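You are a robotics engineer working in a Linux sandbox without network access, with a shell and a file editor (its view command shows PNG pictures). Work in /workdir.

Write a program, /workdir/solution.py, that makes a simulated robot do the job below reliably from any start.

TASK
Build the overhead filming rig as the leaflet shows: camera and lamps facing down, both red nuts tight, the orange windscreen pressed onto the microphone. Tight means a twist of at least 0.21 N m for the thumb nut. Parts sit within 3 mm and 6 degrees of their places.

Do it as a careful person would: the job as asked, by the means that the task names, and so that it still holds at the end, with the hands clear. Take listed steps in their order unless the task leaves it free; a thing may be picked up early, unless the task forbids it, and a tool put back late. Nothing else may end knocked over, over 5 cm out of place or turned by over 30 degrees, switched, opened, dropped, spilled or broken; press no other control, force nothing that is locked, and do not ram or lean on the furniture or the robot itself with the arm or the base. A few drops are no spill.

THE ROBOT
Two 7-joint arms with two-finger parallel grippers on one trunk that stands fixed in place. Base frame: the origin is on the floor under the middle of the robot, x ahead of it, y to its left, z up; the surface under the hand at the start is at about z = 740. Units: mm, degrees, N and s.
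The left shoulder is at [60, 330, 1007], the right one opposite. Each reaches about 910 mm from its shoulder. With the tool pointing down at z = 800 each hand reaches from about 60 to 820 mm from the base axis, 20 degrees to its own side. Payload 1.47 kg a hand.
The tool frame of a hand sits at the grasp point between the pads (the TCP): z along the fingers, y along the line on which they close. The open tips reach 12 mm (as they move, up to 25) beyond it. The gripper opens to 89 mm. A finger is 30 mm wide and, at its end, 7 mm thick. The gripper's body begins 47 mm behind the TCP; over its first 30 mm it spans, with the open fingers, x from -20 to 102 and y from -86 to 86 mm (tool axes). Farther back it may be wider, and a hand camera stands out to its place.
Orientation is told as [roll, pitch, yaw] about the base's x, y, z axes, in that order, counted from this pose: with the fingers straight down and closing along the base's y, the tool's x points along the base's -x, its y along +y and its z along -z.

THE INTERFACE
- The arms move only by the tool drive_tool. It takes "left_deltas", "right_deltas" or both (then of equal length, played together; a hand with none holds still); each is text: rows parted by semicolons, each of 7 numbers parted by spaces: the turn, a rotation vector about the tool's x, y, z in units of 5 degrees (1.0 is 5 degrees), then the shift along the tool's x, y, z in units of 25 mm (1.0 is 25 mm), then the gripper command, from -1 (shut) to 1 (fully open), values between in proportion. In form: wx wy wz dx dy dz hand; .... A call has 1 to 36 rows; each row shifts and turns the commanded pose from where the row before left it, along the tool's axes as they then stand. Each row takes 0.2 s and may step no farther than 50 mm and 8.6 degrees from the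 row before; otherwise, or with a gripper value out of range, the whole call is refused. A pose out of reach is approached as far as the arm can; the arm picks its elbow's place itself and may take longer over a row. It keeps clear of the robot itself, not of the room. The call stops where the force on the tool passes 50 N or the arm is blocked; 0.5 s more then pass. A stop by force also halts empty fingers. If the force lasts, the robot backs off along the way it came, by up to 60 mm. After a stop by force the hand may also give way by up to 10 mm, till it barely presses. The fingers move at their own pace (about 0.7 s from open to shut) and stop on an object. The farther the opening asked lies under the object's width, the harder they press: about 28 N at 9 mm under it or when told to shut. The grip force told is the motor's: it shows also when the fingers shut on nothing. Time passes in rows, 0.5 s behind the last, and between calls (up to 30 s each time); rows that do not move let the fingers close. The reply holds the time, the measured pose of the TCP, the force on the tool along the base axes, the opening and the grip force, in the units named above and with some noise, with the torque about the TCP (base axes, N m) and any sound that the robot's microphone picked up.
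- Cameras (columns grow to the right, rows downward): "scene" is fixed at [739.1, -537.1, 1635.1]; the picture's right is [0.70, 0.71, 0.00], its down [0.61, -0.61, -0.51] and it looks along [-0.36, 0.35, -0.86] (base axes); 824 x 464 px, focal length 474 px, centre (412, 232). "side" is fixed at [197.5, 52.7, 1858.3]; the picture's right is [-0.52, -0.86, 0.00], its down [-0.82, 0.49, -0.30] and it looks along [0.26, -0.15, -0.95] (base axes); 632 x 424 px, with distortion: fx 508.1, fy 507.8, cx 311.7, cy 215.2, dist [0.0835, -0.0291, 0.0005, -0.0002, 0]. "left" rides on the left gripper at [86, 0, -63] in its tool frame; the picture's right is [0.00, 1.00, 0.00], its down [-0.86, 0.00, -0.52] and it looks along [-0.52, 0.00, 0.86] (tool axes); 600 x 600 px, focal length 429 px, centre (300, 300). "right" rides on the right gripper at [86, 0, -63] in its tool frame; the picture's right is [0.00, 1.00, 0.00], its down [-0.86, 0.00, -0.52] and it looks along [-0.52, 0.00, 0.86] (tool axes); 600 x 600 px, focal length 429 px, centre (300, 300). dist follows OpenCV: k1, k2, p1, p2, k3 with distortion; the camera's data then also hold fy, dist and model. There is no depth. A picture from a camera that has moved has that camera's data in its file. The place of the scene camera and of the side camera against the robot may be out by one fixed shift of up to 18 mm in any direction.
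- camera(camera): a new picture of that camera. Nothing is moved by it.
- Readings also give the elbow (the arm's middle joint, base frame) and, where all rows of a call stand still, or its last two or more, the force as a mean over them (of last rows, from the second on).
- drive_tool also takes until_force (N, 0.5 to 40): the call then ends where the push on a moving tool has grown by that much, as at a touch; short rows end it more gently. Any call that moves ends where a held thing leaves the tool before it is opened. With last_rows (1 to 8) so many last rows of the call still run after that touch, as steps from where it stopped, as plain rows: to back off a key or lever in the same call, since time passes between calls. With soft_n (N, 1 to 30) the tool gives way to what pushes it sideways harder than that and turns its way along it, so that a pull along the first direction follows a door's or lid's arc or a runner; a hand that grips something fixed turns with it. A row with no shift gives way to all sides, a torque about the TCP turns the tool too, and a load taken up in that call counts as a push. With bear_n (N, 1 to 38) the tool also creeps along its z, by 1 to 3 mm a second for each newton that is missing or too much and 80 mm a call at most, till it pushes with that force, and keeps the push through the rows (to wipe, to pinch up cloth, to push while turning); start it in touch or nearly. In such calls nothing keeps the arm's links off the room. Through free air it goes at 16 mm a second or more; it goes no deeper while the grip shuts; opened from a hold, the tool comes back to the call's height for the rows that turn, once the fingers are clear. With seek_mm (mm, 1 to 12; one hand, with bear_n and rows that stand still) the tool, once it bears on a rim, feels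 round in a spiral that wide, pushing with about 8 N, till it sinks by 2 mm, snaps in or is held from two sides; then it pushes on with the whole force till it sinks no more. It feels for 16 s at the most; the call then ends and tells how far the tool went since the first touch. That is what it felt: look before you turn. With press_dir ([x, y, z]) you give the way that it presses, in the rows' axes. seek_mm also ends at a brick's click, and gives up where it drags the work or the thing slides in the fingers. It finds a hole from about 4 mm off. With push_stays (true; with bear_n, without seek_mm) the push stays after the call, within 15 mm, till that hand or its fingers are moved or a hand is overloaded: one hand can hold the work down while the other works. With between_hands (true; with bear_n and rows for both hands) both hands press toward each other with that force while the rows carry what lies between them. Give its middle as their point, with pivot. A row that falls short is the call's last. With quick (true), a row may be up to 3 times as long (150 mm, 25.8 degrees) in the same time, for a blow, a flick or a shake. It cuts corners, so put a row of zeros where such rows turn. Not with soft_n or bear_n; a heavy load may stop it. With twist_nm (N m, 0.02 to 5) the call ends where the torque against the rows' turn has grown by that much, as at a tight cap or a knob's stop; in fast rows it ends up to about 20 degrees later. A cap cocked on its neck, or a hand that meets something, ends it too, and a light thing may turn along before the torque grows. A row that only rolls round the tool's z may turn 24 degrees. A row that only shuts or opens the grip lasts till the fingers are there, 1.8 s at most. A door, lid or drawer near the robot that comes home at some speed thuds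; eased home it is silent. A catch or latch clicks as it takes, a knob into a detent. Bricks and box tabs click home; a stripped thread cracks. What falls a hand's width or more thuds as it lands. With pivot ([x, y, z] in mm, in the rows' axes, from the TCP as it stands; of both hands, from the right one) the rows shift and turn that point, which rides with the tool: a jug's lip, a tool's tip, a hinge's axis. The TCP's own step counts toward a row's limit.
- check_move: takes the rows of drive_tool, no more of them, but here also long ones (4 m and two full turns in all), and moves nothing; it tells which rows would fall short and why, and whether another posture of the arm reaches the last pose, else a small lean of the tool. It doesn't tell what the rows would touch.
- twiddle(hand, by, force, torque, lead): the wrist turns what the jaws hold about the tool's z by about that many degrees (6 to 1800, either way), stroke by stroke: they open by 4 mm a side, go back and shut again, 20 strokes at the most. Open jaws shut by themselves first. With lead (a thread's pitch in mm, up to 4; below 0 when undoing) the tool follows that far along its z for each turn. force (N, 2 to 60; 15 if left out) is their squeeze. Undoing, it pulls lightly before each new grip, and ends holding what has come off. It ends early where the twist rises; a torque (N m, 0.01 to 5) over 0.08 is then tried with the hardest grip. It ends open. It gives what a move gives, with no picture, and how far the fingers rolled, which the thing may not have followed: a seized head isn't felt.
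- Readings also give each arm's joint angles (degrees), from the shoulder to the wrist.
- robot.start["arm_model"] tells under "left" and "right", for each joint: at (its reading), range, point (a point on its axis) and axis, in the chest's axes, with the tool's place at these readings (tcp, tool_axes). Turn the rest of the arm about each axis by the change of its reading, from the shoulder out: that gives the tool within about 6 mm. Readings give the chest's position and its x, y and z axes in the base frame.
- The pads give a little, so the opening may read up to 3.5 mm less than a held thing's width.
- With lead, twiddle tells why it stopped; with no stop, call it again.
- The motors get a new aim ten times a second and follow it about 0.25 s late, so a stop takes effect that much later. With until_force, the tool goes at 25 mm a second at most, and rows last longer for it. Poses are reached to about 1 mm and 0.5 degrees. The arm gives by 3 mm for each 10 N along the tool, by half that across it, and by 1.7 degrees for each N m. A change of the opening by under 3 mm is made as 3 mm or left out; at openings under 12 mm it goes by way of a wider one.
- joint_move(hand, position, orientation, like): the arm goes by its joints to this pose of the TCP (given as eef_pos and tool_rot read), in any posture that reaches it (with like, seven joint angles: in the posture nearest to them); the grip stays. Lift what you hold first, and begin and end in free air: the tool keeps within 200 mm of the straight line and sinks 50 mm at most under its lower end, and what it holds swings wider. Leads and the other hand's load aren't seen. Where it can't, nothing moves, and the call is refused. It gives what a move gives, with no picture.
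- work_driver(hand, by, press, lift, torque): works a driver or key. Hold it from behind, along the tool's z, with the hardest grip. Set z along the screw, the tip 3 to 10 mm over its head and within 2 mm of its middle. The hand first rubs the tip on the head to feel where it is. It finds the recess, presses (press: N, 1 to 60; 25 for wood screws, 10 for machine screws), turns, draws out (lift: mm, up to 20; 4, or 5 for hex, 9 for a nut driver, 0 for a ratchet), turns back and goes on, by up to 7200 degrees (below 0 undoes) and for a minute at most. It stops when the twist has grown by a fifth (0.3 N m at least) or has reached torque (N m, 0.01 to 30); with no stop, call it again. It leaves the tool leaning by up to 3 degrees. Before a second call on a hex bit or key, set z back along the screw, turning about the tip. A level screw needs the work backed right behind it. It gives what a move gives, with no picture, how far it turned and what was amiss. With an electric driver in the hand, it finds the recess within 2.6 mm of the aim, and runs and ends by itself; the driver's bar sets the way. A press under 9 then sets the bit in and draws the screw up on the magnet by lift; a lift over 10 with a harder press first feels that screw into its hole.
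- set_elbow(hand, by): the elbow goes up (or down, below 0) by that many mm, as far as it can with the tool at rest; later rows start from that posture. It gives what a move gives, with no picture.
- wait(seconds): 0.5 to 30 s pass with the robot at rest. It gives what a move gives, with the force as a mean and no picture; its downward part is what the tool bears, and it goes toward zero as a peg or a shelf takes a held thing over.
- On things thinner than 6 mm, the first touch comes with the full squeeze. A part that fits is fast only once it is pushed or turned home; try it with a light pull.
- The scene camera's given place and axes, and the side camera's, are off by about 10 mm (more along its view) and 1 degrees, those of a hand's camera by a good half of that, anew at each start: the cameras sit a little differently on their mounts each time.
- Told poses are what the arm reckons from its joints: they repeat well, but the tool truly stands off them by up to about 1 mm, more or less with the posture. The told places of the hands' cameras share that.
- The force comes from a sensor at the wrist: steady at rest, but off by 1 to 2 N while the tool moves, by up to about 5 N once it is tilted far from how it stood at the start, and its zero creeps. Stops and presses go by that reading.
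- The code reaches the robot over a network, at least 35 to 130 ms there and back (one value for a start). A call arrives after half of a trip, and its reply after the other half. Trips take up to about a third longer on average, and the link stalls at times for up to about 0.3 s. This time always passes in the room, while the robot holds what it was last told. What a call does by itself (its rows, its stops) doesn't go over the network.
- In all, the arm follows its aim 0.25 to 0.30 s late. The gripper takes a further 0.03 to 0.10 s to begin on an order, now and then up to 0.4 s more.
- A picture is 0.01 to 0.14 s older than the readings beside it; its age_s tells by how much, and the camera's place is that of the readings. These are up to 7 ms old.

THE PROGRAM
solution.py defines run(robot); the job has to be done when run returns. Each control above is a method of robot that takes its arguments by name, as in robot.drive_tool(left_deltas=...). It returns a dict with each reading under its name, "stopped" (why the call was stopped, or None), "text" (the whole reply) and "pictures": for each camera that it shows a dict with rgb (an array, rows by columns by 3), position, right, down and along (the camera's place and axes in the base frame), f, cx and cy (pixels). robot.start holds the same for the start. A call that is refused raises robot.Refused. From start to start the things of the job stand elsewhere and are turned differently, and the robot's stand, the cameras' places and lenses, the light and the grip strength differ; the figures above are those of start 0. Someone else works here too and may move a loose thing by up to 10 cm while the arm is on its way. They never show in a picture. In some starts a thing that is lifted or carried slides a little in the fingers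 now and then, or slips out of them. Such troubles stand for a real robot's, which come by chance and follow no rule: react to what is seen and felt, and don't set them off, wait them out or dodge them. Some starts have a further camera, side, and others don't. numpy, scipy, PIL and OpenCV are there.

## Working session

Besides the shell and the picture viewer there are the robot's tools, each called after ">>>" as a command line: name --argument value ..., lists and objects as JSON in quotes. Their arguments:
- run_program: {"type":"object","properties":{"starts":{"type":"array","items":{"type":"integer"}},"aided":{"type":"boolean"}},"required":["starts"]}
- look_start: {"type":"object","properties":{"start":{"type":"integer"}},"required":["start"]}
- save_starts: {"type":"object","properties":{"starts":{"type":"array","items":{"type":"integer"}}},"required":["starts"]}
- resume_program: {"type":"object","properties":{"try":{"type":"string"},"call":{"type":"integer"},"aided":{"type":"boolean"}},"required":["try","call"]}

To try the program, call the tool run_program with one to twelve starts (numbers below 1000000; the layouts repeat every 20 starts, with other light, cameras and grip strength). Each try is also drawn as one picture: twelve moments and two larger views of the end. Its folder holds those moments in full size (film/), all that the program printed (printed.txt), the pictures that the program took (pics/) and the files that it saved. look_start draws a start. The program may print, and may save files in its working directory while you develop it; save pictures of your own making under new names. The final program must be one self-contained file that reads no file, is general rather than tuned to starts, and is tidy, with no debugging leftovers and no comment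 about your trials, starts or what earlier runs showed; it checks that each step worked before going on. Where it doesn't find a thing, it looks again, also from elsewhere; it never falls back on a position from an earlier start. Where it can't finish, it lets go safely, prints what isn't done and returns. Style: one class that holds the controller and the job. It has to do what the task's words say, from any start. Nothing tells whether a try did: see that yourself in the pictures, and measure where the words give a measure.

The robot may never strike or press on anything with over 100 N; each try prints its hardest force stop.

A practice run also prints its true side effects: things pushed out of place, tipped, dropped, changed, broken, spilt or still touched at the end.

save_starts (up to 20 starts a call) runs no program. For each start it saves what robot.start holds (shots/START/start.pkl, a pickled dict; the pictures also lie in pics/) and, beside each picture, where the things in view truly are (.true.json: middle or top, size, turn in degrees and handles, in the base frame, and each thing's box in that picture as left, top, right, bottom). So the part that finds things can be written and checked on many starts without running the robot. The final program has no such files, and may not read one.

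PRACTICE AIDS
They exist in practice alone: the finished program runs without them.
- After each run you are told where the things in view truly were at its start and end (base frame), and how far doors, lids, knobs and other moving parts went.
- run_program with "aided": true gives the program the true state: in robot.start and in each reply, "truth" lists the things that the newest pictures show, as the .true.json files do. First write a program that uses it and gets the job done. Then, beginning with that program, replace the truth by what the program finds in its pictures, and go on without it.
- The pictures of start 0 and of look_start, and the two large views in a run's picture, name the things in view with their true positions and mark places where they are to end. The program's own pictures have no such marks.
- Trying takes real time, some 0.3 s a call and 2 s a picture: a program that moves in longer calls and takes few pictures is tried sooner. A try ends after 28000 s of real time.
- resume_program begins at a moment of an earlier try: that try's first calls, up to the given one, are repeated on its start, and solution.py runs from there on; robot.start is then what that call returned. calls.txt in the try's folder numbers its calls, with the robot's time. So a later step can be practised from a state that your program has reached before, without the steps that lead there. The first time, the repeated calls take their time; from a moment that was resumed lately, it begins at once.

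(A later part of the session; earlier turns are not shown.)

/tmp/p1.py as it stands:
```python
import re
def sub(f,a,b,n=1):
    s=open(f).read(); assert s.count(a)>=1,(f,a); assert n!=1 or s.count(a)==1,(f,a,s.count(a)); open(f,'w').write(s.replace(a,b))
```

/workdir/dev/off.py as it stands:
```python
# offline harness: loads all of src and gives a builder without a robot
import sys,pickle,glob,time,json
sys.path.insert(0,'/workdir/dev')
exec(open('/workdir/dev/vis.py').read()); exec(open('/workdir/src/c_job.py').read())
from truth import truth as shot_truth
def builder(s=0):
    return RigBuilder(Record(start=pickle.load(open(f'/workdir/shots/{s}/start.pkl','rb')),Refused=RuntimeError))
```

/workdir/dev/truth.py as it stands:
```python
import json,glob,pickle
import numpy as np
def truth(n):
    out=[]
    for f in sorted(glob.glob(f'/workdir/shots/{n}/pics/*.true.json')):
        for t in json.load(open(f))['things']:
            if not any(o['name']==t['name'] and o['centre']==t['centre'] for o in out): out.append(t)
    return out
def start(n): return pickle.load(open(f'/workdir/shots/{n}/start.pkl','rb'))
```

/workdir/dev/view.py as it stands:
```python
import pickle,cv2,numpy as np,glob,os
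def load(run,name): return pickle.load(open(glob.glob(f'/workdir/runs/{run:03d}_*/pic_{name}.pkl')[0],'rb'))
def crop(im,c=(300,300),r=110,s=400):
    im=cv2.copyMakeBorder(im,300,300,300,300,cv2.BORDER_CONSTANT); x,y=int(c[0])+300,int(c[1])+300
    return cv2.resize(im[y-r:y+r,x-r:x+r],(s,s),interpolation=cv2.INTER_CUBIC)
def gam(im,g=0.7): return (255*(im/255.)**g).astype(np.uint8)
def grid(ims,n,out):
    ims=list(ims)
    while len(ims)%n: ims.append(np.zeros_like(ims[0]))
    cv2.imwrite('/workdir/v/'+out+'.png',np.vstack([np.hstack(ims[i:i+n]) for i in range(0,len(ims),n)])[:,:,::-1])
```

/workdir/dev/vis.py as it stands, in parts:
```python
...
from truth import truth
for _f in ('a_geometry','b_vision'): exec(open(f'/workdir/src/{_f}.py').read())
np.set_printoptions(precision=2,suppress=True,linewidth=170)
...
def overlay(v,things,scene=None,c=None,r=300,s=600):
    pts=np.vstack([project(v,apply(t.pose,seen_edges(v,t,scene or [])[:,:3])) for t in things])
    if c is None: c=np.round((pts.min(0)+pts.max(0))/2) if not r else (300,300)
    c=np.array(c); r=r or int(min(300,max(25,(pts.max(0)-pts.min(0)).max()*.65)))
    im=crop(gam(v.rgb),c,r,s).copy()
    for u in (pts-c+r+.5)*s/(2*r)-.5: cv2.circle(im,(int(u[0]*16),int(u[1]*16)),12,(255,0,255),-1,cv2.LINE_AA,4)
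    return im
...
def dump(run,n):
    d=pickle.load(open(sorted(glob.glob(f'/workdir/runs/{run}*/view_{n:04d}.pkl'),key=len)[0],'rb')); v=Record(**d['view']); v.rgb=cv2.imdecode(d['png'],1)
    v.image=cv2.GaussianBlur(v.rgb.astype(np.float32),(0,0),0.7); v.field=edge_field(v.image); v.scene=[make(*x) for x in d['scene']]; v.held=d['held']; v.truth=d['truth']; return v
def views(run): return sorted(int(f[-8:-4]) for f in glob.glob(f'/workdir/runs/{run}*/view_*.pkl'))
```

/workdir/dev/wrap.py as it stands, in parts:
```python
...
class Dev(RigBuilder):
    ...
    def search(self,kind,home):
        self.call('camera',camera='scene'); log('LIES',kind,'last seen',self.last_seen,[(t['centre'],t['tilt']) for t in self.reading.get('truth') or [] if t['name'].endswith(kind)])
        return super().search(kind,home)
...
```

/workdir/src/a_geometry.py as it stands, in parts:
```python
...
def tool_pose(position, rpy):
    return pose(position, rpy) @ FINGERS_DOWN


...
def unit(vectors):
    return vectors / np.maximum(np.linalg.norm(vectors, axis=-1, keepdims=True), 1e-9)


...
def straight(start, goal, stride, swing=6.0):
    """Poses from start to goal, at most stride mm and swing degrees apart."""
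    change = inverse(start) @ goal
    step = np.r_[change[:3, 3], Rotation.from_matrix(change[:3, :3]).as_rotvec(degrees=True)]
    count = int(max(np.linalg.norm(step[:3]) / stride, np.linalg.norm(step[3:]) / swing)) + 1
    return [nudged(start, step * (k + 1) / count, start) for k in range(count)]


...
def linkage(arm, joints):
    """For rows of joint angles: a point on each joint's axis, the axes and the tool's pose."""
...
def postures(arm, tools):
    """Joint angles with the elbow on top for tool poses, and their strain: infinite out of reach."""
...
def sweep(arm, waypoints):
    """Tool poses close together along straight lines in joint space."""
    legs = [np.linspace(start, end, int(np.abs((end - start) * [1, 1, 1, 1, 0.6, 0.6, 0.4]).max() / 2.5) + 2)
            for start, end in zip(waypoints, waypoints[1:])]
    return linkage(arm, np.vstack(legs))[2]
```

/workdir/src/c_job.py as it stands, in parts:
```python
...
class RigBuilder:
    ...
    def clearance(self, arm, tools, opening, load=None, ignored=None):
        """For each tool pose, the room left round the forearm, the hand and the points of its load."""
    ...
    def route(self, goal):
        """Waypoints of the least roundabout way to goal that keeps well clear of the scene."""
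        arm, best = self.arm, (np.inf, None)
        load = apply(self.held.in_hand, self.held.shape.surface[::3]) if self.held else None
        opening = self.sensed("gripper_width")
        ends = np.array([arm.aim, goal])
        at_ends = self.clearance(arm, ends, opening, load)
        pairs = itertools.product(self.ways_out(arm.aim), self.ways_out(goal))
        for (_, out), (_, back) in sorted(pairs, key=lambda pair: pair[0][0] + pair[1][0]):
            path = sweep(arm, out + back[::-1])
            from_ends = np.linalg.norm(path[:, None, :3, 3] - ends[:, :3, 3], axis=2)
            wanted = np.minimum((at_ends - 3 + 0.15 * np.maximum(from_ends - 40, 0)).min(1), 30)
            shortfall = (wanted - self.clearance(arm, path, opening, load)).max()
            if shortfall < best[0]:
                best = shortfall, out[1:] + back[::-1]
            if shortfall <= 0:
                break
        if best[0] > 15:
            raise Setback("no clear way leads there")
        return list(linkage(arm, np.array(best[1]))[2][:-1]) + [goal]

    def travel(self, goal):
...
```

```bash
cd /workdir; cat > dev/t27.py <<'EOF'
exec(open('/workdir/dev/vis.py').read())
run=sys.argv[1]
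for n in views(run):
    if int(sys.argv[2])<=n<=int(sys.argv[3]):
        d=pickle.load(open(glob.glob(f'/workdir/runs/{run}/view_{n:04d}.pkl')[0],'rb')); print(n,[(t['name'][-4:],*map(int,t['centre'])) for t in d['truth'] if any(k in t['name'] for k in sys.argv[4:])])
EOF
python3 dev/t27.py 033_start120 956 1060 lamp; dev/lg 033_start120 | awk '/^  #/{n=substr($1,2)+0} n>=983&&n<=1056' | grep -a "joint\|sound\|thud" | sed -E "s/ t[0-9.]+ / /; s/ e\[[^]]*\]//; s/ T\[[^]]*\]//; s/, /,/g; s/ +/ /g" | cut -c1-170
```

```text
956 [('user', 523, -48, 920), ('lamp', 523, -47, 937), ('user', 383, -58, 920), ('lamp', 384, -58, 937)]
962 [('user', 523, -48, 920), ('lamp', 523, -47, 937), ('user', 383, -58, 920), ('lamp', 384, -58, 937)]
971 [('user', 523, -48, 920), ('lamp', 523, -47, 937), ('user', 383, -58, 920), ('lamp', 384, -58, 937)]
975 [('user', 523, -48, 920), ('lamp', 523, -47, 937), ('user', 383, -58, 920), ('lamp', 384, -58, 937)]
983 [('user', 523, -48, 920), ('lamp', 523, -47, 937), ('user', 383, -58, 920), ('lamp', 384, -57, 937)]
988 [('user', 523, -48, 920), ('lamp', 523, -47, 937), ('user', 383, -58, 920), ('lamp', 384, -57, 937)]
1008 [('user', 523, -48, 920), ('lamp', 523, -47, 937), ('user', 383, -58, 920), ('lamp', 384, -57, 937)]
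1011 [('user', 523, -48, 920), ('lamp', 523, -47, 937), ('user', 383, -58, 920), ('lamp', 384, -57, 937)]
1014 [('user', 523, -48, 920), ('lamp', 523, -47, 937), ('user', 383, -58, 920), ('lamp', 384, -57, 937)]
1018 [('user', 523, -48, 920), ('lamp', 523, -47, 937), ('user', 383, -58, 920), ('lamp', 384, -57, 937)]
1021 [('user', 523, -48, 920), ('lamp', 523, -47, 937), ('user', 383, -58, 920), ('lamp', 384, -57, 937)]
1024 [('user', 523, -48, 920), ('lamp', 523, -47, 937), ('user', 383, -58, 920), ('lamp', 384, -57, 937)]
1027 [('user', 523, -48, 920), ('lamp', 523, -47, 937), ('user', 383, -58, 920), ('lamp', 384, -57, 937)]
1032 [('user', 522, -48, 920), ('lamp', 522, -47, 937), ('user', 383, -59, 930), ('lamp', 404, -215, 760)]
1041 [('user', 522, -48, 920), ('lamp', 522, -47, 937), ('user', 383, -59, 930), ('lamp', 404, -215, 760)]
1045 [('user', 522, -48, 920), ('lamp', 522, -47, 937), ('user', 383, -59, 930), ('lamp', 404, -215, 760)]
1053 [('user', 522, -48, 920), ('lamp', 522, -47, 937), ('user', 383, -59, 930), ('lamp', 404, -215, 760)]
 #985 l joint p[453.0,-54.5,1062.5] [-0.1,-0.4,-175.8] F[0.5,-0.5,0.8] w24.1 J[44,14,0,82,0,83,48]
 #986 l joint p[295.0,-433.4,832.6] [0.2,29.9,95.3] F[0.4,-0.7,0.5] w24.1 J[72,58,0,61,13,31,-22]
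 #1004 l joint p[369.7,400.2,1120.1] [-0.1,0.3,-180.0] F[0.6,0.0,0.5] w11.9 J[-11,-30,0,119,0,90,-12]
 #1006 r joint p[308.6,-547.3,1127.7] [-3.5,7.1,136.9] F[0.4,0.3,-0.3] w88.9 J[-42,-33,0,122,3,83,0]
 #1009 r joint p[315.7,-552.8,1121.0] [-5.0,13.5,135.7] F[0.2,0.4,-0.7] w88.9 J[-45,-37,0,128,5,75,-1]
 #1012 r joint p[429.4,-392.4,1120.1] [9.0,15.8,178.1] F[0.3,0.6,-1.2] w88.9 J[-5,-32,0,127,-8,69,0]
 #1016 r joint p[358.8,-441.4,886.5] [6.8,-11.2,168.4] F[0.5,-0.6,-0.3] w88.9 J[-14,-14,0,144,-8,60,0]
 #1019 r joint p[364.0,-358.9,871.5] [21.2,-23.0,-157.6] F[0.4,-1.3,-2.5] w88.9 J[11,-10,0,145,-27,65,1]
 #1022 r joint p[291.8,-524.8,887.5] [-16.9,-11.7,122.7] F[0.8,0.8,1.8] w88.9 J[-52,-18,0,149,20,60,-5]
 #1025 r joint p[294.8,-524.5,886.9] [-16.2,-12.1,123.2] F[1.0,0.5,1.4] w88.9 J[-51,-18,0,149,20,61,-4]
 #1028 r joint p[369.9,-399.1,1120.8] [-0.1,0.1,179.8] F[0.5,0.1,-0.3] w88.9 J[-12,-29,0,119,0,90,-12]
 #1030 l joint p[295.4,-431.5,831.9] [-0.2,29.9,94.5] F[0.6,-0.2,0.2] w24.1 J[72,58,0,62,14,31,-23] heard: thud
 #1042 l joint p[423.4,-55.7,1076.1] [0.0,29.4,-175.9] F[0.7,-0.5,0.3] w11.9 J[57,-2,-1,109,-29,61,71]
 #1043 l joint p[422.8,-56.0,1025.9] [-0.1,29.5,-176.0] F[0.5,-0.7,-0.2] w11.9 J[56,-1,0,115,-31,54,75]
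 #1055 l joint p[369.6,400.8,1120.2] [0.1,0.1,-179.8] F[0.5,-0.3,0.5] w24.1 J[-12,-29,0,119,0,90,-12]
```

```bash
cd /workdir; export OMP_NUM_THREADS=1; cat > dev/t24.py <<'EOF'
exec(open('/workdir/dev/off.py').read())
v=dump('033_start120',1027); B=builder(0); B.scene=v.scene; arm=B.arm=B.arms['left']
goal=tool_pose((295.4,-431.5,831.9),(0,30,94.5)); J=postures(arm,[arm.rest,goal])[0]; path=sweep(arm,J); P=path[:,:3,3]
u=unit(P[-1]-P[0]); dev=np.linalg.norm(np.cross(P-P[0],u),axis=1)
c=B.clearance(arm,path,24.)
for p,d,g in list(zip(P,dev,c))[::2]: print(p.round(),round(d),round(g))
print(B.clearance(arm,np.array(straight(arm.rest,goal,40.,20)),24.).round())
EOF
python3 dev/t24.py; dev/lg 033_start120 | grep -a "#1028 \|#1030 \|#1004 " | cut -c1-60; grep -a "^1030\|^1029" runs/033_start120/calls.txt | cut -c1-400
```

```text
[ 370.  400. 1120.] 0 40
[ 408.  376. 1120.] 41 40
[ 444.  346. 1117.] 80 40
[ 478.  311. 1113.] 117 40
[ 508.  271. 1106.] 151 40
[ 533.  226. 1098.] 181 40
[ 554.  177. 1088.] 206 40
[ 568.  124. 1075.] 226 40
[ 577.   69. 1061.] 240 40
[ 579.   12. 1045.] 248 40
[ 574.  -46. 1027.] 249 40
[ 562. -104. 1008.] 242 40
[ 543. -161.  986.] 228 40
[ 517. -216.  964.] 207 40
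[ 484. -268.  940.] 179 40
[ 445. -317.  914.] 144 40
[ 400. -361.  888.] 102 40
[ 350. -399.  860.] 54 40
[ 295. -431.  832.] 0 40
[40. 40. 40. 40. 40. 40. 40. 40. 40. 40. 33.  5. -7.  0. 14. 35. 40. 40. 40. 40. 40. 40. 40.]
  #1004 t1496.2 l joint  p[369.7, 400.2, 1120.1] [-0.1, 0.3,
  #1028 t1534.3 r joint  p[369.9, -399.1, 1120.8] [-0.1, 0.1
  #1030 t1538.7 l joint  p[295.4, -431.5, 831.9] [-0.2, 29.9
1029 1535.3 s drive_tool
1030 1538.7 s joint_move
```

```bash
cd /workdir; export OMP_NUM_THREADS=1; cat > /tmp/e.py <<'EOF'
exec(open('/tmp/p1.py').read())
A,B,C=[f'/workdir/src/{n}.py' for n in('a_geometry','b_vision','c_job')]
s=open(A).read()
s+='''

def stages(arm, start, end):
    """Joint waypoints up to end, so close that the tool keeps near the straight line from each to the next."""
    middle = (start + end) / 2
    first, between, last = linkage(arm, np.array([start, middle, end]))[2][:, :3, 3]
    if np.linalg.norm(between - (first + last) / 2) < 45:
        return [end]
    return stages(arm, start, middle) + stages(arm, middle, end)
'''
open(A,'w').write(s)
sub(C,"best = shortfall, out[1:] + back[::-1]","best = shortfall, out + back[::-1]")
sub(C,"""        return list(linkage(arm, np.array(best[1]))[2][:-1]) + [goal]
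""","""        waypoints = [joints for leg in itertools.pairwise(best[1]) for joints in stages(arm, *leg)]
        return list(linkage(arm, np.array(waypoints))[2][:-1]) + [goal]
""")
EOF
python3 /tmp/e.py; dev/cl 033_start114 426 445 200 | grep -a "#"; dev/ls 033_start114 175 | awk '/checkpoint.* post/{c++} c>=2' | grep -a -A14 -m1 "SEAT bridge"; dev/ls 033_start114 175 | grep -a -B8 -A1 "SEAT post" | grep -av "^hold"
```

```text
 #426 l joint p[465.5,57.5,993.8] [0.0,-0.1,96.6] e[ 0.6 0.1 -0.1] F[0.0,0.1,-3.4] T[-0.01,-0.02,0.0] w48.8
 #428 picture
 #429 l drive5 {'until_force': 10} p[465.9,35.2,973.9] [0.1,-0.2,98.2] e[-0.7 -0.1 -0.3] F[0.1,0.2,-3.0] T[0.0,0.0,-0.02] w48.8
 #430 l drive3 {'until_force': 10} p[467.5,35.3,972.2] [-0.3,-0.4,98.2] e[ 0.9 -0. 1. ] F[0.2,0.2,-3.1] T[-0.01,0.01,0.0] w48.8
 #431 l drive3 {'until_force': 10} p[466.3,35.6,967.7] [-0.6,0.0,98.2] e[-0.3 0.3 -0.5] F[0.0,0.0,-3.2] T[0.0,0.0,-0.01] w48.8
 #432 l drive12 {'until_force': 12,'soft_n': 3} p[468.3,34.6,965.4] [-1.0,0.1,98.2] e[ 1.7 -0.7 30.2] F[0.1,0.4,-2.6] T[-0.13,0.01,-0.03] w48.8 STOP 5 : the force on the tool changed by as much as was
 #434 picture
 #435 l drive8 {'bear_n': 12,'seek_mm': 4,} p[473.3,36.5,956.7] [-0.3,1.8,98.0] e[ 5. 1.9 -8.7] F[0.0,0.0,-1.6] T[-0.01,0.03,0.01] w48.8 the left tool went since the first touch: [4.2,2.8,-8.5] STOP 8
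 #436 l drive1 p[473.4,36.4,956.7] [-0.3,1.8,98.0] e[ 0.1 -0.1 0. ] F[0.2,0.1,-0.5] T[0.0,0.01,-0.01] w60.4
 #437 l drive4 p[473.6,36.1,1001.9] [-0.3,1.8,98.0] e[ 0.2 -0.3 0.2] F[0.3,0.0,-0.6] T[0.01,0.04,-0.02] w60.4
 #439 picture
 #440 l drive1 p[473.6,36.0,1001.9] [-0.3,1.8,98.0] e[ 0.2 -0.4 0.2] F[0.3,0.1,-0.3] T[0.0,0.04,-0.02] w80.4
 #441 l joint p[469.5,35.9,992.3] [0.4,0.1,-172.8] e[ 0.3 -0. 0.2] F[0.1,0.2,-0.5] T[-0.02,0.0,-0.01] w80.4
 #443 picture
 #444 l drive1 p[468.8,36.2,985.2] [3.7,-2.0,-173.1] e[-0.4 -0.5 0.5] F[0.0,0.2,-0.4] T[-0.03,-0.01,-0.01] w80.4
 #445 l drive6 {'until_force': 8} p[469.5,36.6,956.1] [3.6,-2.0,-173.0] e[ 0.3 -0.1 0.4] F[0.3,0.2,-0.1] T[-0.02,0.02,-0.01] w80.4
SEAT bridge 3.6 [0.39, 0.43, 0.44, 0.38] vs truth [-1.9  0.8 -6. ] tilt 0/4
PLAN bridge ('left', 'w', 69, 'tilt', 0) 0.0s
track bridge True [0.32, 0.59] [468.4  34.9 922. ] [ 2.   3.5 97.4] moved [-0.7 -0.9  2.6] [2.  3.2 0.2] vs truth [-2.3  0.4 -3.4] tilt 4/4
held 1.8 s
SEAT bridge 3.3 [0.48, 0.5, 0.52, 0.49] vs truth [-3.4  0.  -6.3] tilt 1/4
PLAN bridge ('left', 'w', 69, 'tilt', 0) 0.0s
track bridge True [0.49, 0.56] [467.9  34.8 920.6] [ 0.7  1.9 96.6] moved [ 0.4 -0.1  1.5] [0.6 1.2 0.6] vs truth [-3.   0.1 -4.8] tilt 2/4
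held 1.8 s
SEAT bridge 4.2 [0.51, 0.51, 0.55, 0.51] vs truth [-3.   0.3 -5.4] tilt 1/4
PLAN bridge ('left', 'w', 69, 'tilt', 0) 0.0s
track bridge True [0.58, 0.87] [470.8  34.1 924.8] [ 0.5  4.  97.6] moved [ 2.8 -1.   4.8] [0.  2.8 1.3] vs truth [-0.2 -0.3 -0.6] tilt 4/4
held 1.8 s
SEAT bridge 3.7 [0.49, 0.5, 0.51, 0.5] vs truth [-3.2 -0.6 -5.9] tilt 1/4
== checkpoint 484 bridge
PLAN nut ('right', 'w', 28, 'tilt', 0) 1.1s
EXAM 264 post [553.7 247.9 743.5] True [0.76, 0.45] vs truth [-0.4 -0.9 -0.3] tilt 0/0 23s
PLAN post ('left', 'w', 20, 'tilt', 0) 0.1s
track post True [0.79, 0.78] [553.9 248.  743.7] [  0.1   0.1 171.1] moved [ 0.3 -0.1  0. ] [ 0.1  0.1 -0.1] vs truth [-0.3 -0.8 -0.3] tilt 0/0
track plate True [0.9, 0.9] [442.6  29.5 755.9] [ -0.    0.  -83.5] moved [-0.1 -0.2  0.2] [-0. -0. -0.] vs truth [-0.4 -0.5 -0.1] tilt 0/0
SHORT post -0.1
held 17.6 s
SEAT post 0.2 [0.74, 0.76, 0.76, 0.75] vs truth [-0.3 -0.4  0. ] tilt 0/0
== checkpoint 289 post
--
EXAM 342 post [563.6 311.8 743.7] True [0.73, 0.41] vs truth [ 0.2 -0.  -0.4] tilt 0/0 21s
PLAN post ('left', 'w', 20, 'tilt', 0) 0.0s
track post True [0.77, 0.77] [563.5 311.9 743.7] [  0.1   0.1 174.8] moved [ 0.3 -0.   0. ] [ 0.1  0.1 -0.6] vs truth [ 0.3  0.1 -0.3] tilt 0/0
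track plate True [0.88, 0.88] [443.   29.4 756.1] [ -0.    0.  -83.5] moved [ 0.4 -0.1  0.2] [ 0. -0. -0.] vs truth [-0.  -0.6  0.1] tilt 0/0
SHORT post -0.1
held 18.0 s
SEAT post -0.0 [0.73, 0.74, 0.74, 0.73] vs truth [ 0.2 -0.6  0.1] tilt 0/0
== checkpoint 368 post
```

```bash
cd /workdir; export OMP_NUM_THREADS=1; dev/ls 033_start114 175 | awk '/checkpoint.* post/{c++} c>=2' | grep -a -m2 "track plate"; grep -ah "track plate" runs/029*/log.txt runs/033*/log.txt | python3 -c "
import sys,re,numpy as np
R=[]
for l in sys.stdin:
    m=re.search(r'(True|False) \[([\d.]+), ([\d.]+)\].*moved \[(.*?)\] \[(.*?)\]',l)
    R.append([max(float(m[2]),float(m[3])),np.linalg.norm(np.array(m[4].split(),float)),abs(float(m[5].split()[2]))])
R=np.array(R); print(len(R)); print(R[R[:,2].argsort()[-8:]]); print(R[R[:,1].argsort()[-8:]]); print(np.quantile(R[:,0],(0,.01,.05,.5)))"
cat > dev/t24.py <<'EOF'
exec(open('/workdir/dev/vis.py').read())
ims=[]
for n in (428,439):
    v=dump('033_start114',n); ims.append(overlay(v,[t for t in v.scene if t.kind in('plate','post')],v.scene))
cv2.imwrite('/workdir/v/o.png',np.hstack(ims)[...,::-1])
EOF
python3 dev/t24.py
```

```text
track plate True [0.49, 0.61] [442.   31.2 755.7] [ -0.    0.  -81.9] moved [-1.   1.8 -0.4] [ 0.  -0.   1.6] vs truth [-1.   1.2 -0.3] tilt 0/0
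track plate True [0.33, 0.56] [442.8  29.8 757. ] [ -0.    0.  -83.5] moved [ 0.8 -1.4  1.3] [ 0.   0.  -1.6] vs truth [-0.2 -0.2  1. ] tilt 0/0
331
[[0.88       2.94278779 0.5       ]
 [0.75       2.1023796  0.5       ]
 [0.91       1.31529464 0.5       ]
 [0.75       2.84253408 0.5       ]
 [0.92       1.40356688 0.6       ]
 [0.87       1.65529454 0.7       ]
 [0.61       2.0976177  1.6       ]
 [0.56       2.07123152 1.6       ]]
[[0.9        2.54950976 0.1       ]
 [0.87       2.68328157 0.3       ]
 [0.92       2.72213152 0.        ]
 [0.75       2.84253408 0.5       ]
 [0.87       2.9        0.2       ]
 [0.88       2.94278779 0.5       ]
 [0.89       3.32716095 0.1       ]
 [0.88       3.42928564 0.        ]]
[0.56  0.645 0.745 0.88 ]
```

View /workdir/v/o.png

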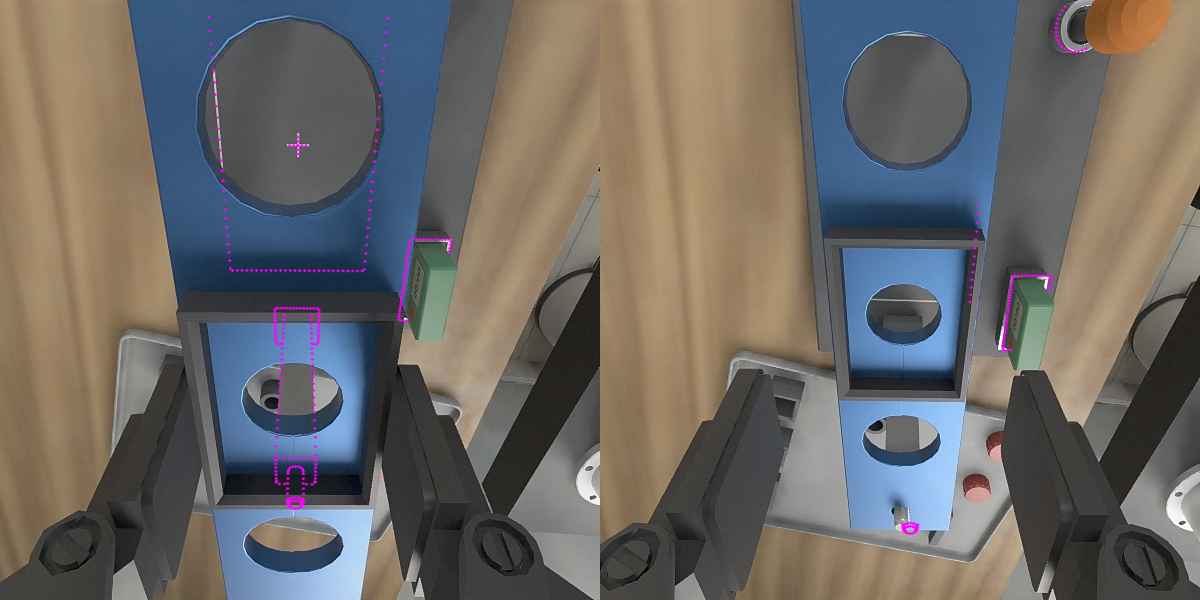

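```bash
cd /workdir; wc -l src/*.py; cat src/c_job.py | sed -n 1,420p
```

```text
  406 src/a_geometry.py
  418 src/b_vision.py
  846 src/c_job.py
 1670 total
# ---------------------------------------------------------------- the job

STOCK = {
    "left": {"frame tray": 1, "bridge": 1, "post": 2, "microphone": 1, "windscreen": 1, "nut": 2},
    "right": {"camera tray": 1, "recorder": 1, "diffuser": 2, "lamp": 2, "camera": 1, "battery": 1},
}
PARTS = {kind: count for stock in STOCK.values() for kind, count in stock.items() if not kind.endswith("tray")}
HOLDERS = {"post": [(85, 110, 4), (20, 110, 4)], "microphone": [(85, 20, 4)]}

# Ways to hold a part: the hand's turn about the part's z, the width there, the fingertips' least height.
GRIPS = {
    "microphone": [(0, 12, 64.5)],
    "recorder": [(0, 20, 22), (90, 60, 22)],
    "windscreen": [(0, 28, 4)],
    "post": [(0, 20, 127)],
    "bridge": [(90, 69, 9), (0, 49, 9)],
    "nut": [(0, 28, 2)],
    "diffuser": [(0, 42, 17)],
    "lamp": [(0, 40, 19)],
    "camera": [(0, 21, 31.5), (90, 43, 31.5)],
    "battery": [(0, 12, 14), (90, 34, 14)],
}

# How deep a part goes into its seat, and the push that takes it home.
FITS = {
    "microphone": (24, 12), "recorder": (16, 12), "windscreen": (17, 20), "post": (32, 12), "bridge": (18, 12),
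    "nut": (10, 5), "diffuser": (16, 12), "lamp": (16, 12), "camera": (13, 12), "battery": (12, 12),
}
PITCH = 1.25
THREAD = 7.5
TWIST_AIM = 0.31
TWIST_LEAST = 0.24
SIDE_ROOM = 335.0  # how far to the side of its tray's middle an arm may go


class Setback(Exception):
    """A step went wrong in a way that a new attempt may mend."""


def hold(turn, width, lowest, tilt):
    """The tool's pose on an upright part, leaning by tilt about the line on which the fingers close."""
    slope = np.sin(np.radians(tilt))
    aside = min(8.0, 16 * slope)
    tips = tool_pose((0, 0, lowest + (15 - aside) * slope), (0, tilt, turn))
    return Record(pose=tips @ pose((aside, 0, -finger_reach(width))), width=width, opening=width + 12, tilt=tilt)


def pinch(part, turn, tilt, attitude, scene=()):
    """The firmest hold at this turn and tilt that takes a part where it rests and sets it down in attitude, or None."""
    axes = tool_pose((0, 0, 0), (0, tilt, turn))
    ups = [(place @ axes)[2, :3] for place in (part.pose, attitude)]
    if any(x < -0.75 or abs(y) > 0.45 or z > -0.37 for x, y, z in ups):
        return None
    points, middle = apply(inverse(axes), skin(part.shape.solids, 1.5)), apply(inverse(axes), part.shape.middle)
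    tips = middle + list(itertools.product(np.arange(-42, 43, 1.5), [0], np.arange(-30, 42, 1.5)))
    for up in ups:
        tips = tips[tips @ up - np.abs(up) @ (15, 25, 0) > (points @ up).min() + 1]
    points, holds = points[points[:, 1] > 0], []
    for tip in tips:
        (x, y, _), depth = np.abs(points - tip).T, tip[2] - points[:, 2]
        half = y[(x < 16.5) & (depth > -1.5)].max(initial=0)
        patch = points[(x < 14.5) & (depth > 0.5) & (depth < 25) & (y > half - 0.1)] * [1, 0, 1]
        length = np.linalg.norm(np.ptp(patch, axis=0)) if len(patch) else 0
        if length >= 4.5 and 2 * half < OPEN - 12:
            cost = 12 / min(length, 18) + np.linalg.norm(patch.mean(0) - middle) / 25
            holds += [Record(pose=axes @ pose(tip - finger_reach(2 * half) * UP), width=2 * half,
                             opening=2 * half + play, cost=cost + 1 - play / 12) for play in (12, 6)]
    for grasp in sorted(holds, key=lambda option: option.cost):
        fingers = apply(part.pose @ grasp.pose, skin(finger_solids(grasp.opening), 6.0))
        if (room(fingers, scene).min() > 0.5 and room(fingers + 3 * UP, scene).min() > 2
                and distance(body_solids(grasp.width), apply(inverse(grasp.pose), part.shape.surface)).min() > 5):
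            return grasp
    return None


def headroom(model, place, grasp):
    """How far the hand rises from a hold to be clear of the part."""
    fingers = apply(place @ grasp.pose, skin(finger_solids(grasp.width), 30.0))
    return max(45, apply(place, model.surface)[:, 2].max() - fingers[:, 2].min() + 15)


def seat_pose(seat):
    """Where a part belongs: at an offset on one base, or midway between two."""
    if len(seat.bases) == 1:
        return seat.bases[0].pose @ pose(seat.offset)
    first, second = (apply(base.pose, seat.offset) for base in seat.bases)
    return pose((first + second) / 2, (0, 0, np.degrees(np.arctan2(*(second - first)[1::-1]))))


def vantage(eye, target, turn, mount):
    """The tool pose that puts the camera at eye, looking at target."""
    along = unit(target - eye)
    down = unit(np.cross(along, pose(rpy=(0, 0, turn))[:3, 1]))
    camera = pose(eye)
    camera[:3, :3] = np.c_[np.cross(down, along), down, along]
    return camera @ inverse(mount)


class RigBuilder:
    """Moves one hand at a time, keeps a model of the scene and fits the parts in the leaflet's order."""

    def __init__(self, robot):
        self.robot, self.reading = robot, robot.start
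        self.arms = {hand: self.describe_arm(hand) for hand in HANDS}
        self.arm = self.arms["left"]
        self.scene = []
        self.plate = None
        self.held = None
        self.last_seen = np.array([500.0, 0.0, TABLE])

    def describe_arm(self, hand):
        start = self.robot.start
        model = start["arm_model"][hand]
        chest, tool = pose(start["chest position"]), pose(model["tcp"])
        tool[:3, :3] = Rotation.from_matrix(np.transpose(model["tool_axes"])).as_matrix()
        aim = tool_pose(start[f"{hand}_eef_pos"], start[f"{hand}_tool_rot"])
        return Record(hand=hand, side=SIDE[hand], chest=chest, tool=tool, at=np.array(model["at"]),
                      points=np.array(model["point"]), axes=unit(np.array(model["axis"])),
                      shoulder=apply(chest, model["point"][0]), aim=aim, opening=OPEN, grey=np.ones(3), limit=np.inf,
                      mount=pose(apply(inverse(aim), start["pictures"][hand]["position"]), CAMERA_TURN),
                      rest=tool_pose((370, 400 * SIDE[hand], 1120), (0, 0, 180)))

    # ------------------------------------------------------------ moving

    def call(self, control, **arguments):
        reply = getattr(self.robot, control)(**arguments)
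        self.reading = {**self.reading, **reply}
        if self.held and abs(self.sensed("gripper_width") - self.held.grasp.width) > 4:
            raise Setback(f"the {self.held.kind} slipped in the fingers")
        return reply.get("stopped")

    def sensed(self, name):
        return self.reading[f"{self.arm.hand}_{name}"]

    def tool(self):
        return tool_pose(self.sensed("eef_pos"), self.sensed("tool_rot"))

    def drive(self, path, **options):
        """Plays tool poses as rows, and tells why that stopped, if it did."""
        arm = self.arm
        for first in range(0, len(path), 36):
            rows = []
            for goal in path[first:first + 36]:
                step = inverse(arm.aim) @ goal
                turn = Rotation.from_matrix(step[:3, :3]).as_rotvec(degrees=True)
                rows.append(" ".join(f"{x:.5f}" for x in (*turn / 5, *step[:3, 3] / 25, 2 * arm.opening / OPEN - 1)))
                arm.aim = goal
            stopped = self.call("drive_tool", **{f"{arm.hand}_deltas": "; ".join(rows)}, **options)
            if stopped or options.keys() & {"soft_n", "bear_n"}:
                arm.aim = self.tool()
            if stopped:
                return stopped
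        return None

    def move(self, goal, stride=20.0, **options):
        return self.drive(straight(self.arm.aim, goal, stride), **options)

    def rise(self, height, **options):
        return self.move(shifted(self.arm.aim, height * UP), 12.0, **options)

    def align(self, goal):
        """Comes down to goal in short steps, each making up for the error left by the one before."""
        for height in (6.0, 3.0, 0.0):
            self.arm.aim = self.tool()
            path = straight(self.arm.aim, shifted(goal, height * UP), 12.0, 3.0)
            if self.drive(path + path[-1:] * 2, until_force=10):
                return

    def set_fingers(self, opening):
        self.arm.opening = float(np.clip(opening, 0, OPEN))
        self.drive([self.arm.aim])
        if opening:
            self.arm.aim = self.tool()

    def jump(self, goal):
        """Goes by the joints, which also puts the elbow on top."""
        arm = self.arm
        joints = postures(arm, [arm.aim, goal])[0]
        try:
            stopped = self.call("joint_move", hand=arm.hand, position=goal[:3, 3].tolist(),
                                orientation=tool_angles(goal).tolist(), like=joints[1].tolist())
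            arm.aim = self.tool() if stopped else goal
        except self.robot.Refused:
            stopped = self.drive(sweep(arm, joints))
        if stopped:
            raise Setback("the hand was stopped on its way")

    def clearance(self, arm, tools, opening, load=None, ignored=None):
        """For each tool pose, the room left round the forearm, the hand and the points of its load."""
        scene = [thing for thing in self.scene if thing is not ignored and thing is not self.held]
        joints = linkage(arm, postures(arm, tools)[0])[0]
        clouds = [(np.linspace(joints[:, 3], joints[:, 5], 12, axis=1), 60.0)]
        for cloud, margin in ((skin(finger_solids(opening), 6.0), 0), (skin(body_solids(opening), 14.0), 5), (load, 0)):
            if cloud is not None:
                clouds.append((np.array([apply(tool, cloud) for tool in tools]), margin))
        gaps = []
        for points, margin in clouds:
            gap = room(points.reshape(-1, 3), scene, 40.0 + margin).reshape(len(tools), -1)
            gap = np.min([gap, points[..., 2] - TABLE, arm.limit - arm.side * points[..., 1]], 0)
            gaps.append(gap.min(1) - margin)
        return np.min(gaps, 0)

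    def ways_out(self, tool):
        """Joint waypoints that back the hand off a pose, lift it and draw the arm in, each with its effort."""
        ways, first = [], postures(self.arm, [tool])[0][0]
        for back in (0, 90) if lean(tool) < 165 else (0,):
            start = shifted(tool, -back * unit(tool[:3, 2] * [1, 1, 0]))
            joints, strain = postures(self.arm, [shifted(start, rise * UP) for rise in (0, 50, 110, 190, 280)])
            for level, tuck in itertools.product(range(len(joints)), (0, 1, 2)):
                if back + level == 0 or np.isfinite(strain[level]):
                    lifted = joints[level]
                    tucked = lifted + 0.4 * tuck * ([lifted[0], -30, 0, 105, 0, 80, lifted[6]] - lifted)
                    legs = itertools.compress((joints[0], lifted, tucked), (back, level, tuck))
                    ways.append((back / 30 + level + 1.6 * tuck, [first, *legs]))
        return ways

    def route(self, goal):
        """Waypoints of the least roundabout way to goal that keeps well clear of the scene."""
        arm, best = self.arm, (np.inf, None)
        load = apply(self.held.in_hand, self.held.shape.surface[::3]) if self.held else None
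        opening = self.sensed("gripper_width")
        ends = np.array([arm.aim, goal])
        at_ends = self.clearance(arm, ends, opening, load)
        pairs = itertools.product(self.ways_out(arm.aim), self.ways_out(goal))
        for (_, out), (_, back) in sorted(pairs, key=lambda pair: pair[0][0] + pair[1][0]):
            path = sweep(arm, out + back[::-1])
            from_ends = np.linalg.norm(path[:, None, :3, 3] - ends[:, :3, 3], axis=2)
            wanted = np.minimum((at_ends - 3 + 0.15 * np.maximum(from_ends - 40, 0)).min(1), 30)
            shortfall = (wanted - self.clearance(arm, path, opening, load)).max()
            if shortfall < best[0]:
                best = shortfall, out + back[::-1]
            if shortfall <= 0:
                break
        if best[0] > 15:
            raise Setback("no clear way leads there")
        waypoints = [joints for leg in itertools.pairwise(best[1]) for joints in stages(arm, *leg)]
        return list(linkage(arm, np.array(waypoints))[2][:-1]) + [goal]

    def travel(self, goal):
        for waypoint in self.route(goal):
            self.jump(waypoint)

    def park(self):
        if np.linalg.norm((self.arm.aim - self.arm.rest)[:3, 3]) > 5:
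            self.travel(self.arm.rest)

    def use(self, hand):
        if hand != self.arm.hand:
            self.park()
            self.arm = self.arms[hand]

    # ------------------------------------------------------------ looking

    def look(self):
        arm = self.arm
        self.call("wait", seconds=0.5)
        self.call("camera", camera=arm.hand)
        picture = self.reading["pictures"][arm.hand]
        axes = np.transpose([picture["right"], picture["down"], picture["along"]])
        tool = pose(self.sensed("eef_pos"))
        tool[:3, :3] = Rotation.from_matrix(axes).as_matrix() @ pose(rpy=CAMERA_TURN)[:3, :3].T
        image = cv2.GaussianBlur(np.asarray(picture["rgb"], np.float32), (0, 0), 0.7)
        return Record(image=image, field=edge_field(image), tool=tool, camera=tool @ arm.mount,
                      focal=picture["f"], centre=np.array([picture["cx"], picture["cy"]]) - 0.5,
                      width=self.sensed("gripper_width"), grey=arm.grey)

    def look_at(self, target, eye, turn=0.0):
        """A picture of target from eye, or from as near to it as the arm comes with ease."""
        arm, eye, target = self.arm, np.array(eye, float), np.array(target, float)
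        out = unit((eye - arm.shoulder) * [1, 1, 0])
        eyes = eye + [shift * out + rise * UP for shift in range(-300, 250, 30) for rise in (0, -40, -80, 60, 140)]
        bearing = np.degrees(np.arctan2(out[1], out[0]))
        tools = [vantage(point, target, bearing + 180 + turn, arm.mount) for point in eyes]
        cost = postures(arm, tools)[1] + np.linalg.norm(eyes - eye, axis=1) / 200
        for thing in self.scene:
            local = inverse(thing.pose)
            cost += 0.7 * hidden(thing.shape.solids, apply(local, target + 25 * UP), apply(local, eyes), 5.0)
        cost[self.clearance(arm, tools, arm.opening) < 25] = np.inf
        if not np.isfinite(cost.min()):
            raise Setback("no place to look from is in reach")
        self.travel(tools[cost.argmin()])
        return self.look()

    def pictures(self, centre, sights):
        """Pictures for pairs of a target and an eye, given from centre, as far as the arm gets there."""
        views = []
        for target, eye in sights:
            with contextlib.suppress(Setback):
                views.append(self.look_at(centre + target, centre + eye))
        return views if len(views) > 1 else []

    def others(self, thing):
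        return [other for other in self.scene if other is not thing]

    def relocate(self, thing, place):
        """Gives a thing a new pose, and with it all that is fitted on it."""
        for rider in self.scene:
            if rider.base is thing:
                self.relocate(rider, place @ inverse(thing.pose) @ rider.pose)
        thing.pose = place

    def track(self, thing, views):
        """Updates a thing's pose from pictures; False if they do not show it about there."""
        others, frame = self.others(thing), pose(thing.pose[:3, 3])
        tipping = {"plate": 0.0, "bridge": 2.0}.get(thing.kind, 0.7)
        spread = np.array([2, 2, 0.7, tipping, tipping, 2.0 * bool(thing.shape.period or lean(thing.pose) > 20)])
        trials = [make(thing.kind, thing.pose), make(thing.kind, thing.pose)]
        settle(trials[1], views, others, 1.5 * spread, frame)
        for trial in trials:
            refine(trial, views, others, spread, frame)
        scores = [support(trial, views, others) for trial in trials]
        if max(scores) < 0.8 * thing.shape.proof:
            return False
        self.relocate(thing, trials[int(scores[1] > scores[0] + 0.03)].pose)
        return True

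    def find_plate(self, view, centre, radius):
        """The plate as it shows in a picture, even through a camera that sits well off its given place."""
        plates = [make("plate", place) for rise in (0, 16, 32)
                  for place in candidates(SHAPES["plate"], [view], TABLE + rise, centre, radius, 1)]
        for plate in plates:
            refine(plate, [view], [], [10, 10, 15, 1.5, 1.5, 3], plate.pose, (10, 7, 5, 5, 3, 2, 1.5))
        plate = max(plates, key=lambda trial: support(trial, [view], []))
        return plate if support(plate, [view], []) > 0.7 else None

    def search_plate(self):
        for x, y in ((530, 20), (480, 170), (480, -130), (640, 20)):
            view = self.look_at((x + 20, y, TABLE), (x, y + 20, 1230))
            plate = self.find_plate(view, np.array([x, y, TABLE]), 220)
            if plate:
                return pose((*plate.pose[:2, 3], TABLE + 16), (0, 0, heading(plate.pose)))
        raise Setback("the plate is not in sight")

    def calibrate(self, height):
        """Finds how the hand's camera sits, from the plate's printed frame and the fingers."""
        arm, centre = self.arm, apply(self.plate.pose, (0, 15, 0))
        out = unit((centre - arm.shoulder) * [1, 1, 0])
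        across = np.cross(UP, out)
        stripes = []
        for offset, turn in ((-30 * out + 50 * across, -75), (110 * out, 0), (-30 * out - 50 * across, 75)):
            view = self.look_at(centre, centre + offset + height * UP, turn)
            plate = self.find_plate(view, centre, 50)
            if not plate:
                raise Setback("the plate is no longer where it was")
            edges = seen_edges(view, plate, [])
            stripes.append(sighting(view, plate.pose, edges[edges[:, 6] > 0], 1.5))
        views = [sight.view for sight in stripes]
        mount, place, _ = hand_eye(stripes, [], arm.mount, plate.pose)
        mount = mount_by_fingers(views, pose(mount[:3, 3], CAMERA_TURN))
        for reach in (6, 3, 2):
            fingers = []
            for view in views:
                view.camera, edges = view.tool @ mount, finger_edges(view.width)
                fingers.append(sighting(view, view.tool, np.c_[edges, np.zeros(len(edges))], reach))
            mount, place, miss = hand_eye(stripes, fingers, mount, place)
        if miss > 0.5 or sum(len(sight.points) for sight in fingers) < 60:
            raise Setback("the pictures of the plate disagree")
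        arm.mount, self.plate.pose = mount, place
        field = apply(place, line((-80, 50, 0), (80, 50, 0))[:, :3])
        arm.grey = np.median(lookup(views[0].image, project(views[0], field)), 0) + 1

    def look_around(self, centre):
        side = self.arm.side
        return self.pictures(centre * [1, 1, 0] + TABLE * UP, [
            ((-60, 0, 0), (-110, 0, 460)), ((-10, 30 * side, 0), (-20, 80 * side, 460)),
            ((70, 0, 0), (110, -70 * side, 460))])

    def rough_poses(self, kind, views, centre):
        if kind == "bridge":
            return bridge_poses(views)
        if kind.endswith("tray"):
            return candidates(SHAPES[kind], views, TABLE, centre, 220, 2)
        trays = [thing for thing in self.scene if thing.kind == "frame tray"]
        held_upright = [tray.pose @ pose(holder) for tray in trays for holder in HOLDERS.get(kind, [])]
        places = candidates(SHAPES[kind], views, TABLE + 4, centre, 240, 6)
        raised = candidates(SHAPES[kind], views, TABLE + 16, self.plate.pose[:3, 3], 150, 2)
        return held_upright + places + raised

    def upright(self, kind, views, centre):
        """Yields the upright things of a kind that the pictures show and the scene lacks, the clearest first."""
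        spread = np.array([8.0, 6, 7, 10, 4, 3]) if kind == "bridge" else STANDING
        trials = [fitted(kind, place, views, self.scene, spread) for place in self.rough_poses(kind, views, centre)]
        ranked = sorted(((support(trial, views, self.scene), trial) for trial in trials), key=lambda entry: -entry[0])
        for score, thing in ranked:
            if score > thing.shape.proof and believable(thing, views, self.scene):
                yield thing

    def missing(self, stock):
        have = [thing.kind for thing in self.scene]
        return {kind: count - have.count(kind) for kind, count in stock.items() if count > have.count(kind)}

    def take_stock(self):
        """Finds the tray on this hand's side of the plate, and the parts on and around it."""
        side, stock = self.arm.side, STOCK[self.arm.hand]
        corners = apply(self.plate.pose, [(x, y, 0) for x in (-150, 150) for y in (-100, 100)])
        centre = np.array([510, side * ((side * corners[:, 1]).max() + 170), TABLE])
        for offset in ((0, 0, 0), (30, 50 * side, 0), (-30, -30 * side, 0)):
            views = self.look_around(centre + offset)
            if not views:
                continue
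            for kind, count in self.missing(stock).items():
                for thing in itertools.islice(self.upright(kind, views, centre), count):
                    self.scene.append(thing)
                    if kind.endswith("tray"):
                        centre, self.arm.limit = thing.pose[:3, 3], side * thing.pose[1, 3] + SIDE_ROOM
            if side < 0 and self.missing({"leaflet": 1}):
                self.scene += leaflet(views, self.scene)
            if not self.missing(stock):
                return

    def survey(self):
        for hand in HANDS:
            self.arm = self.arms[hand]
            self.rise(max(1120 - self.arm.aim[2, 3], 0))
        for hand in reversed(HANDS):
            self.arm = self.arms[hand]
            self.jump(self.arm.rest)
        self.plate = make("plate", self.search_plate())
        self.scene.append(self.plate)
        for hand in HANDS:
```

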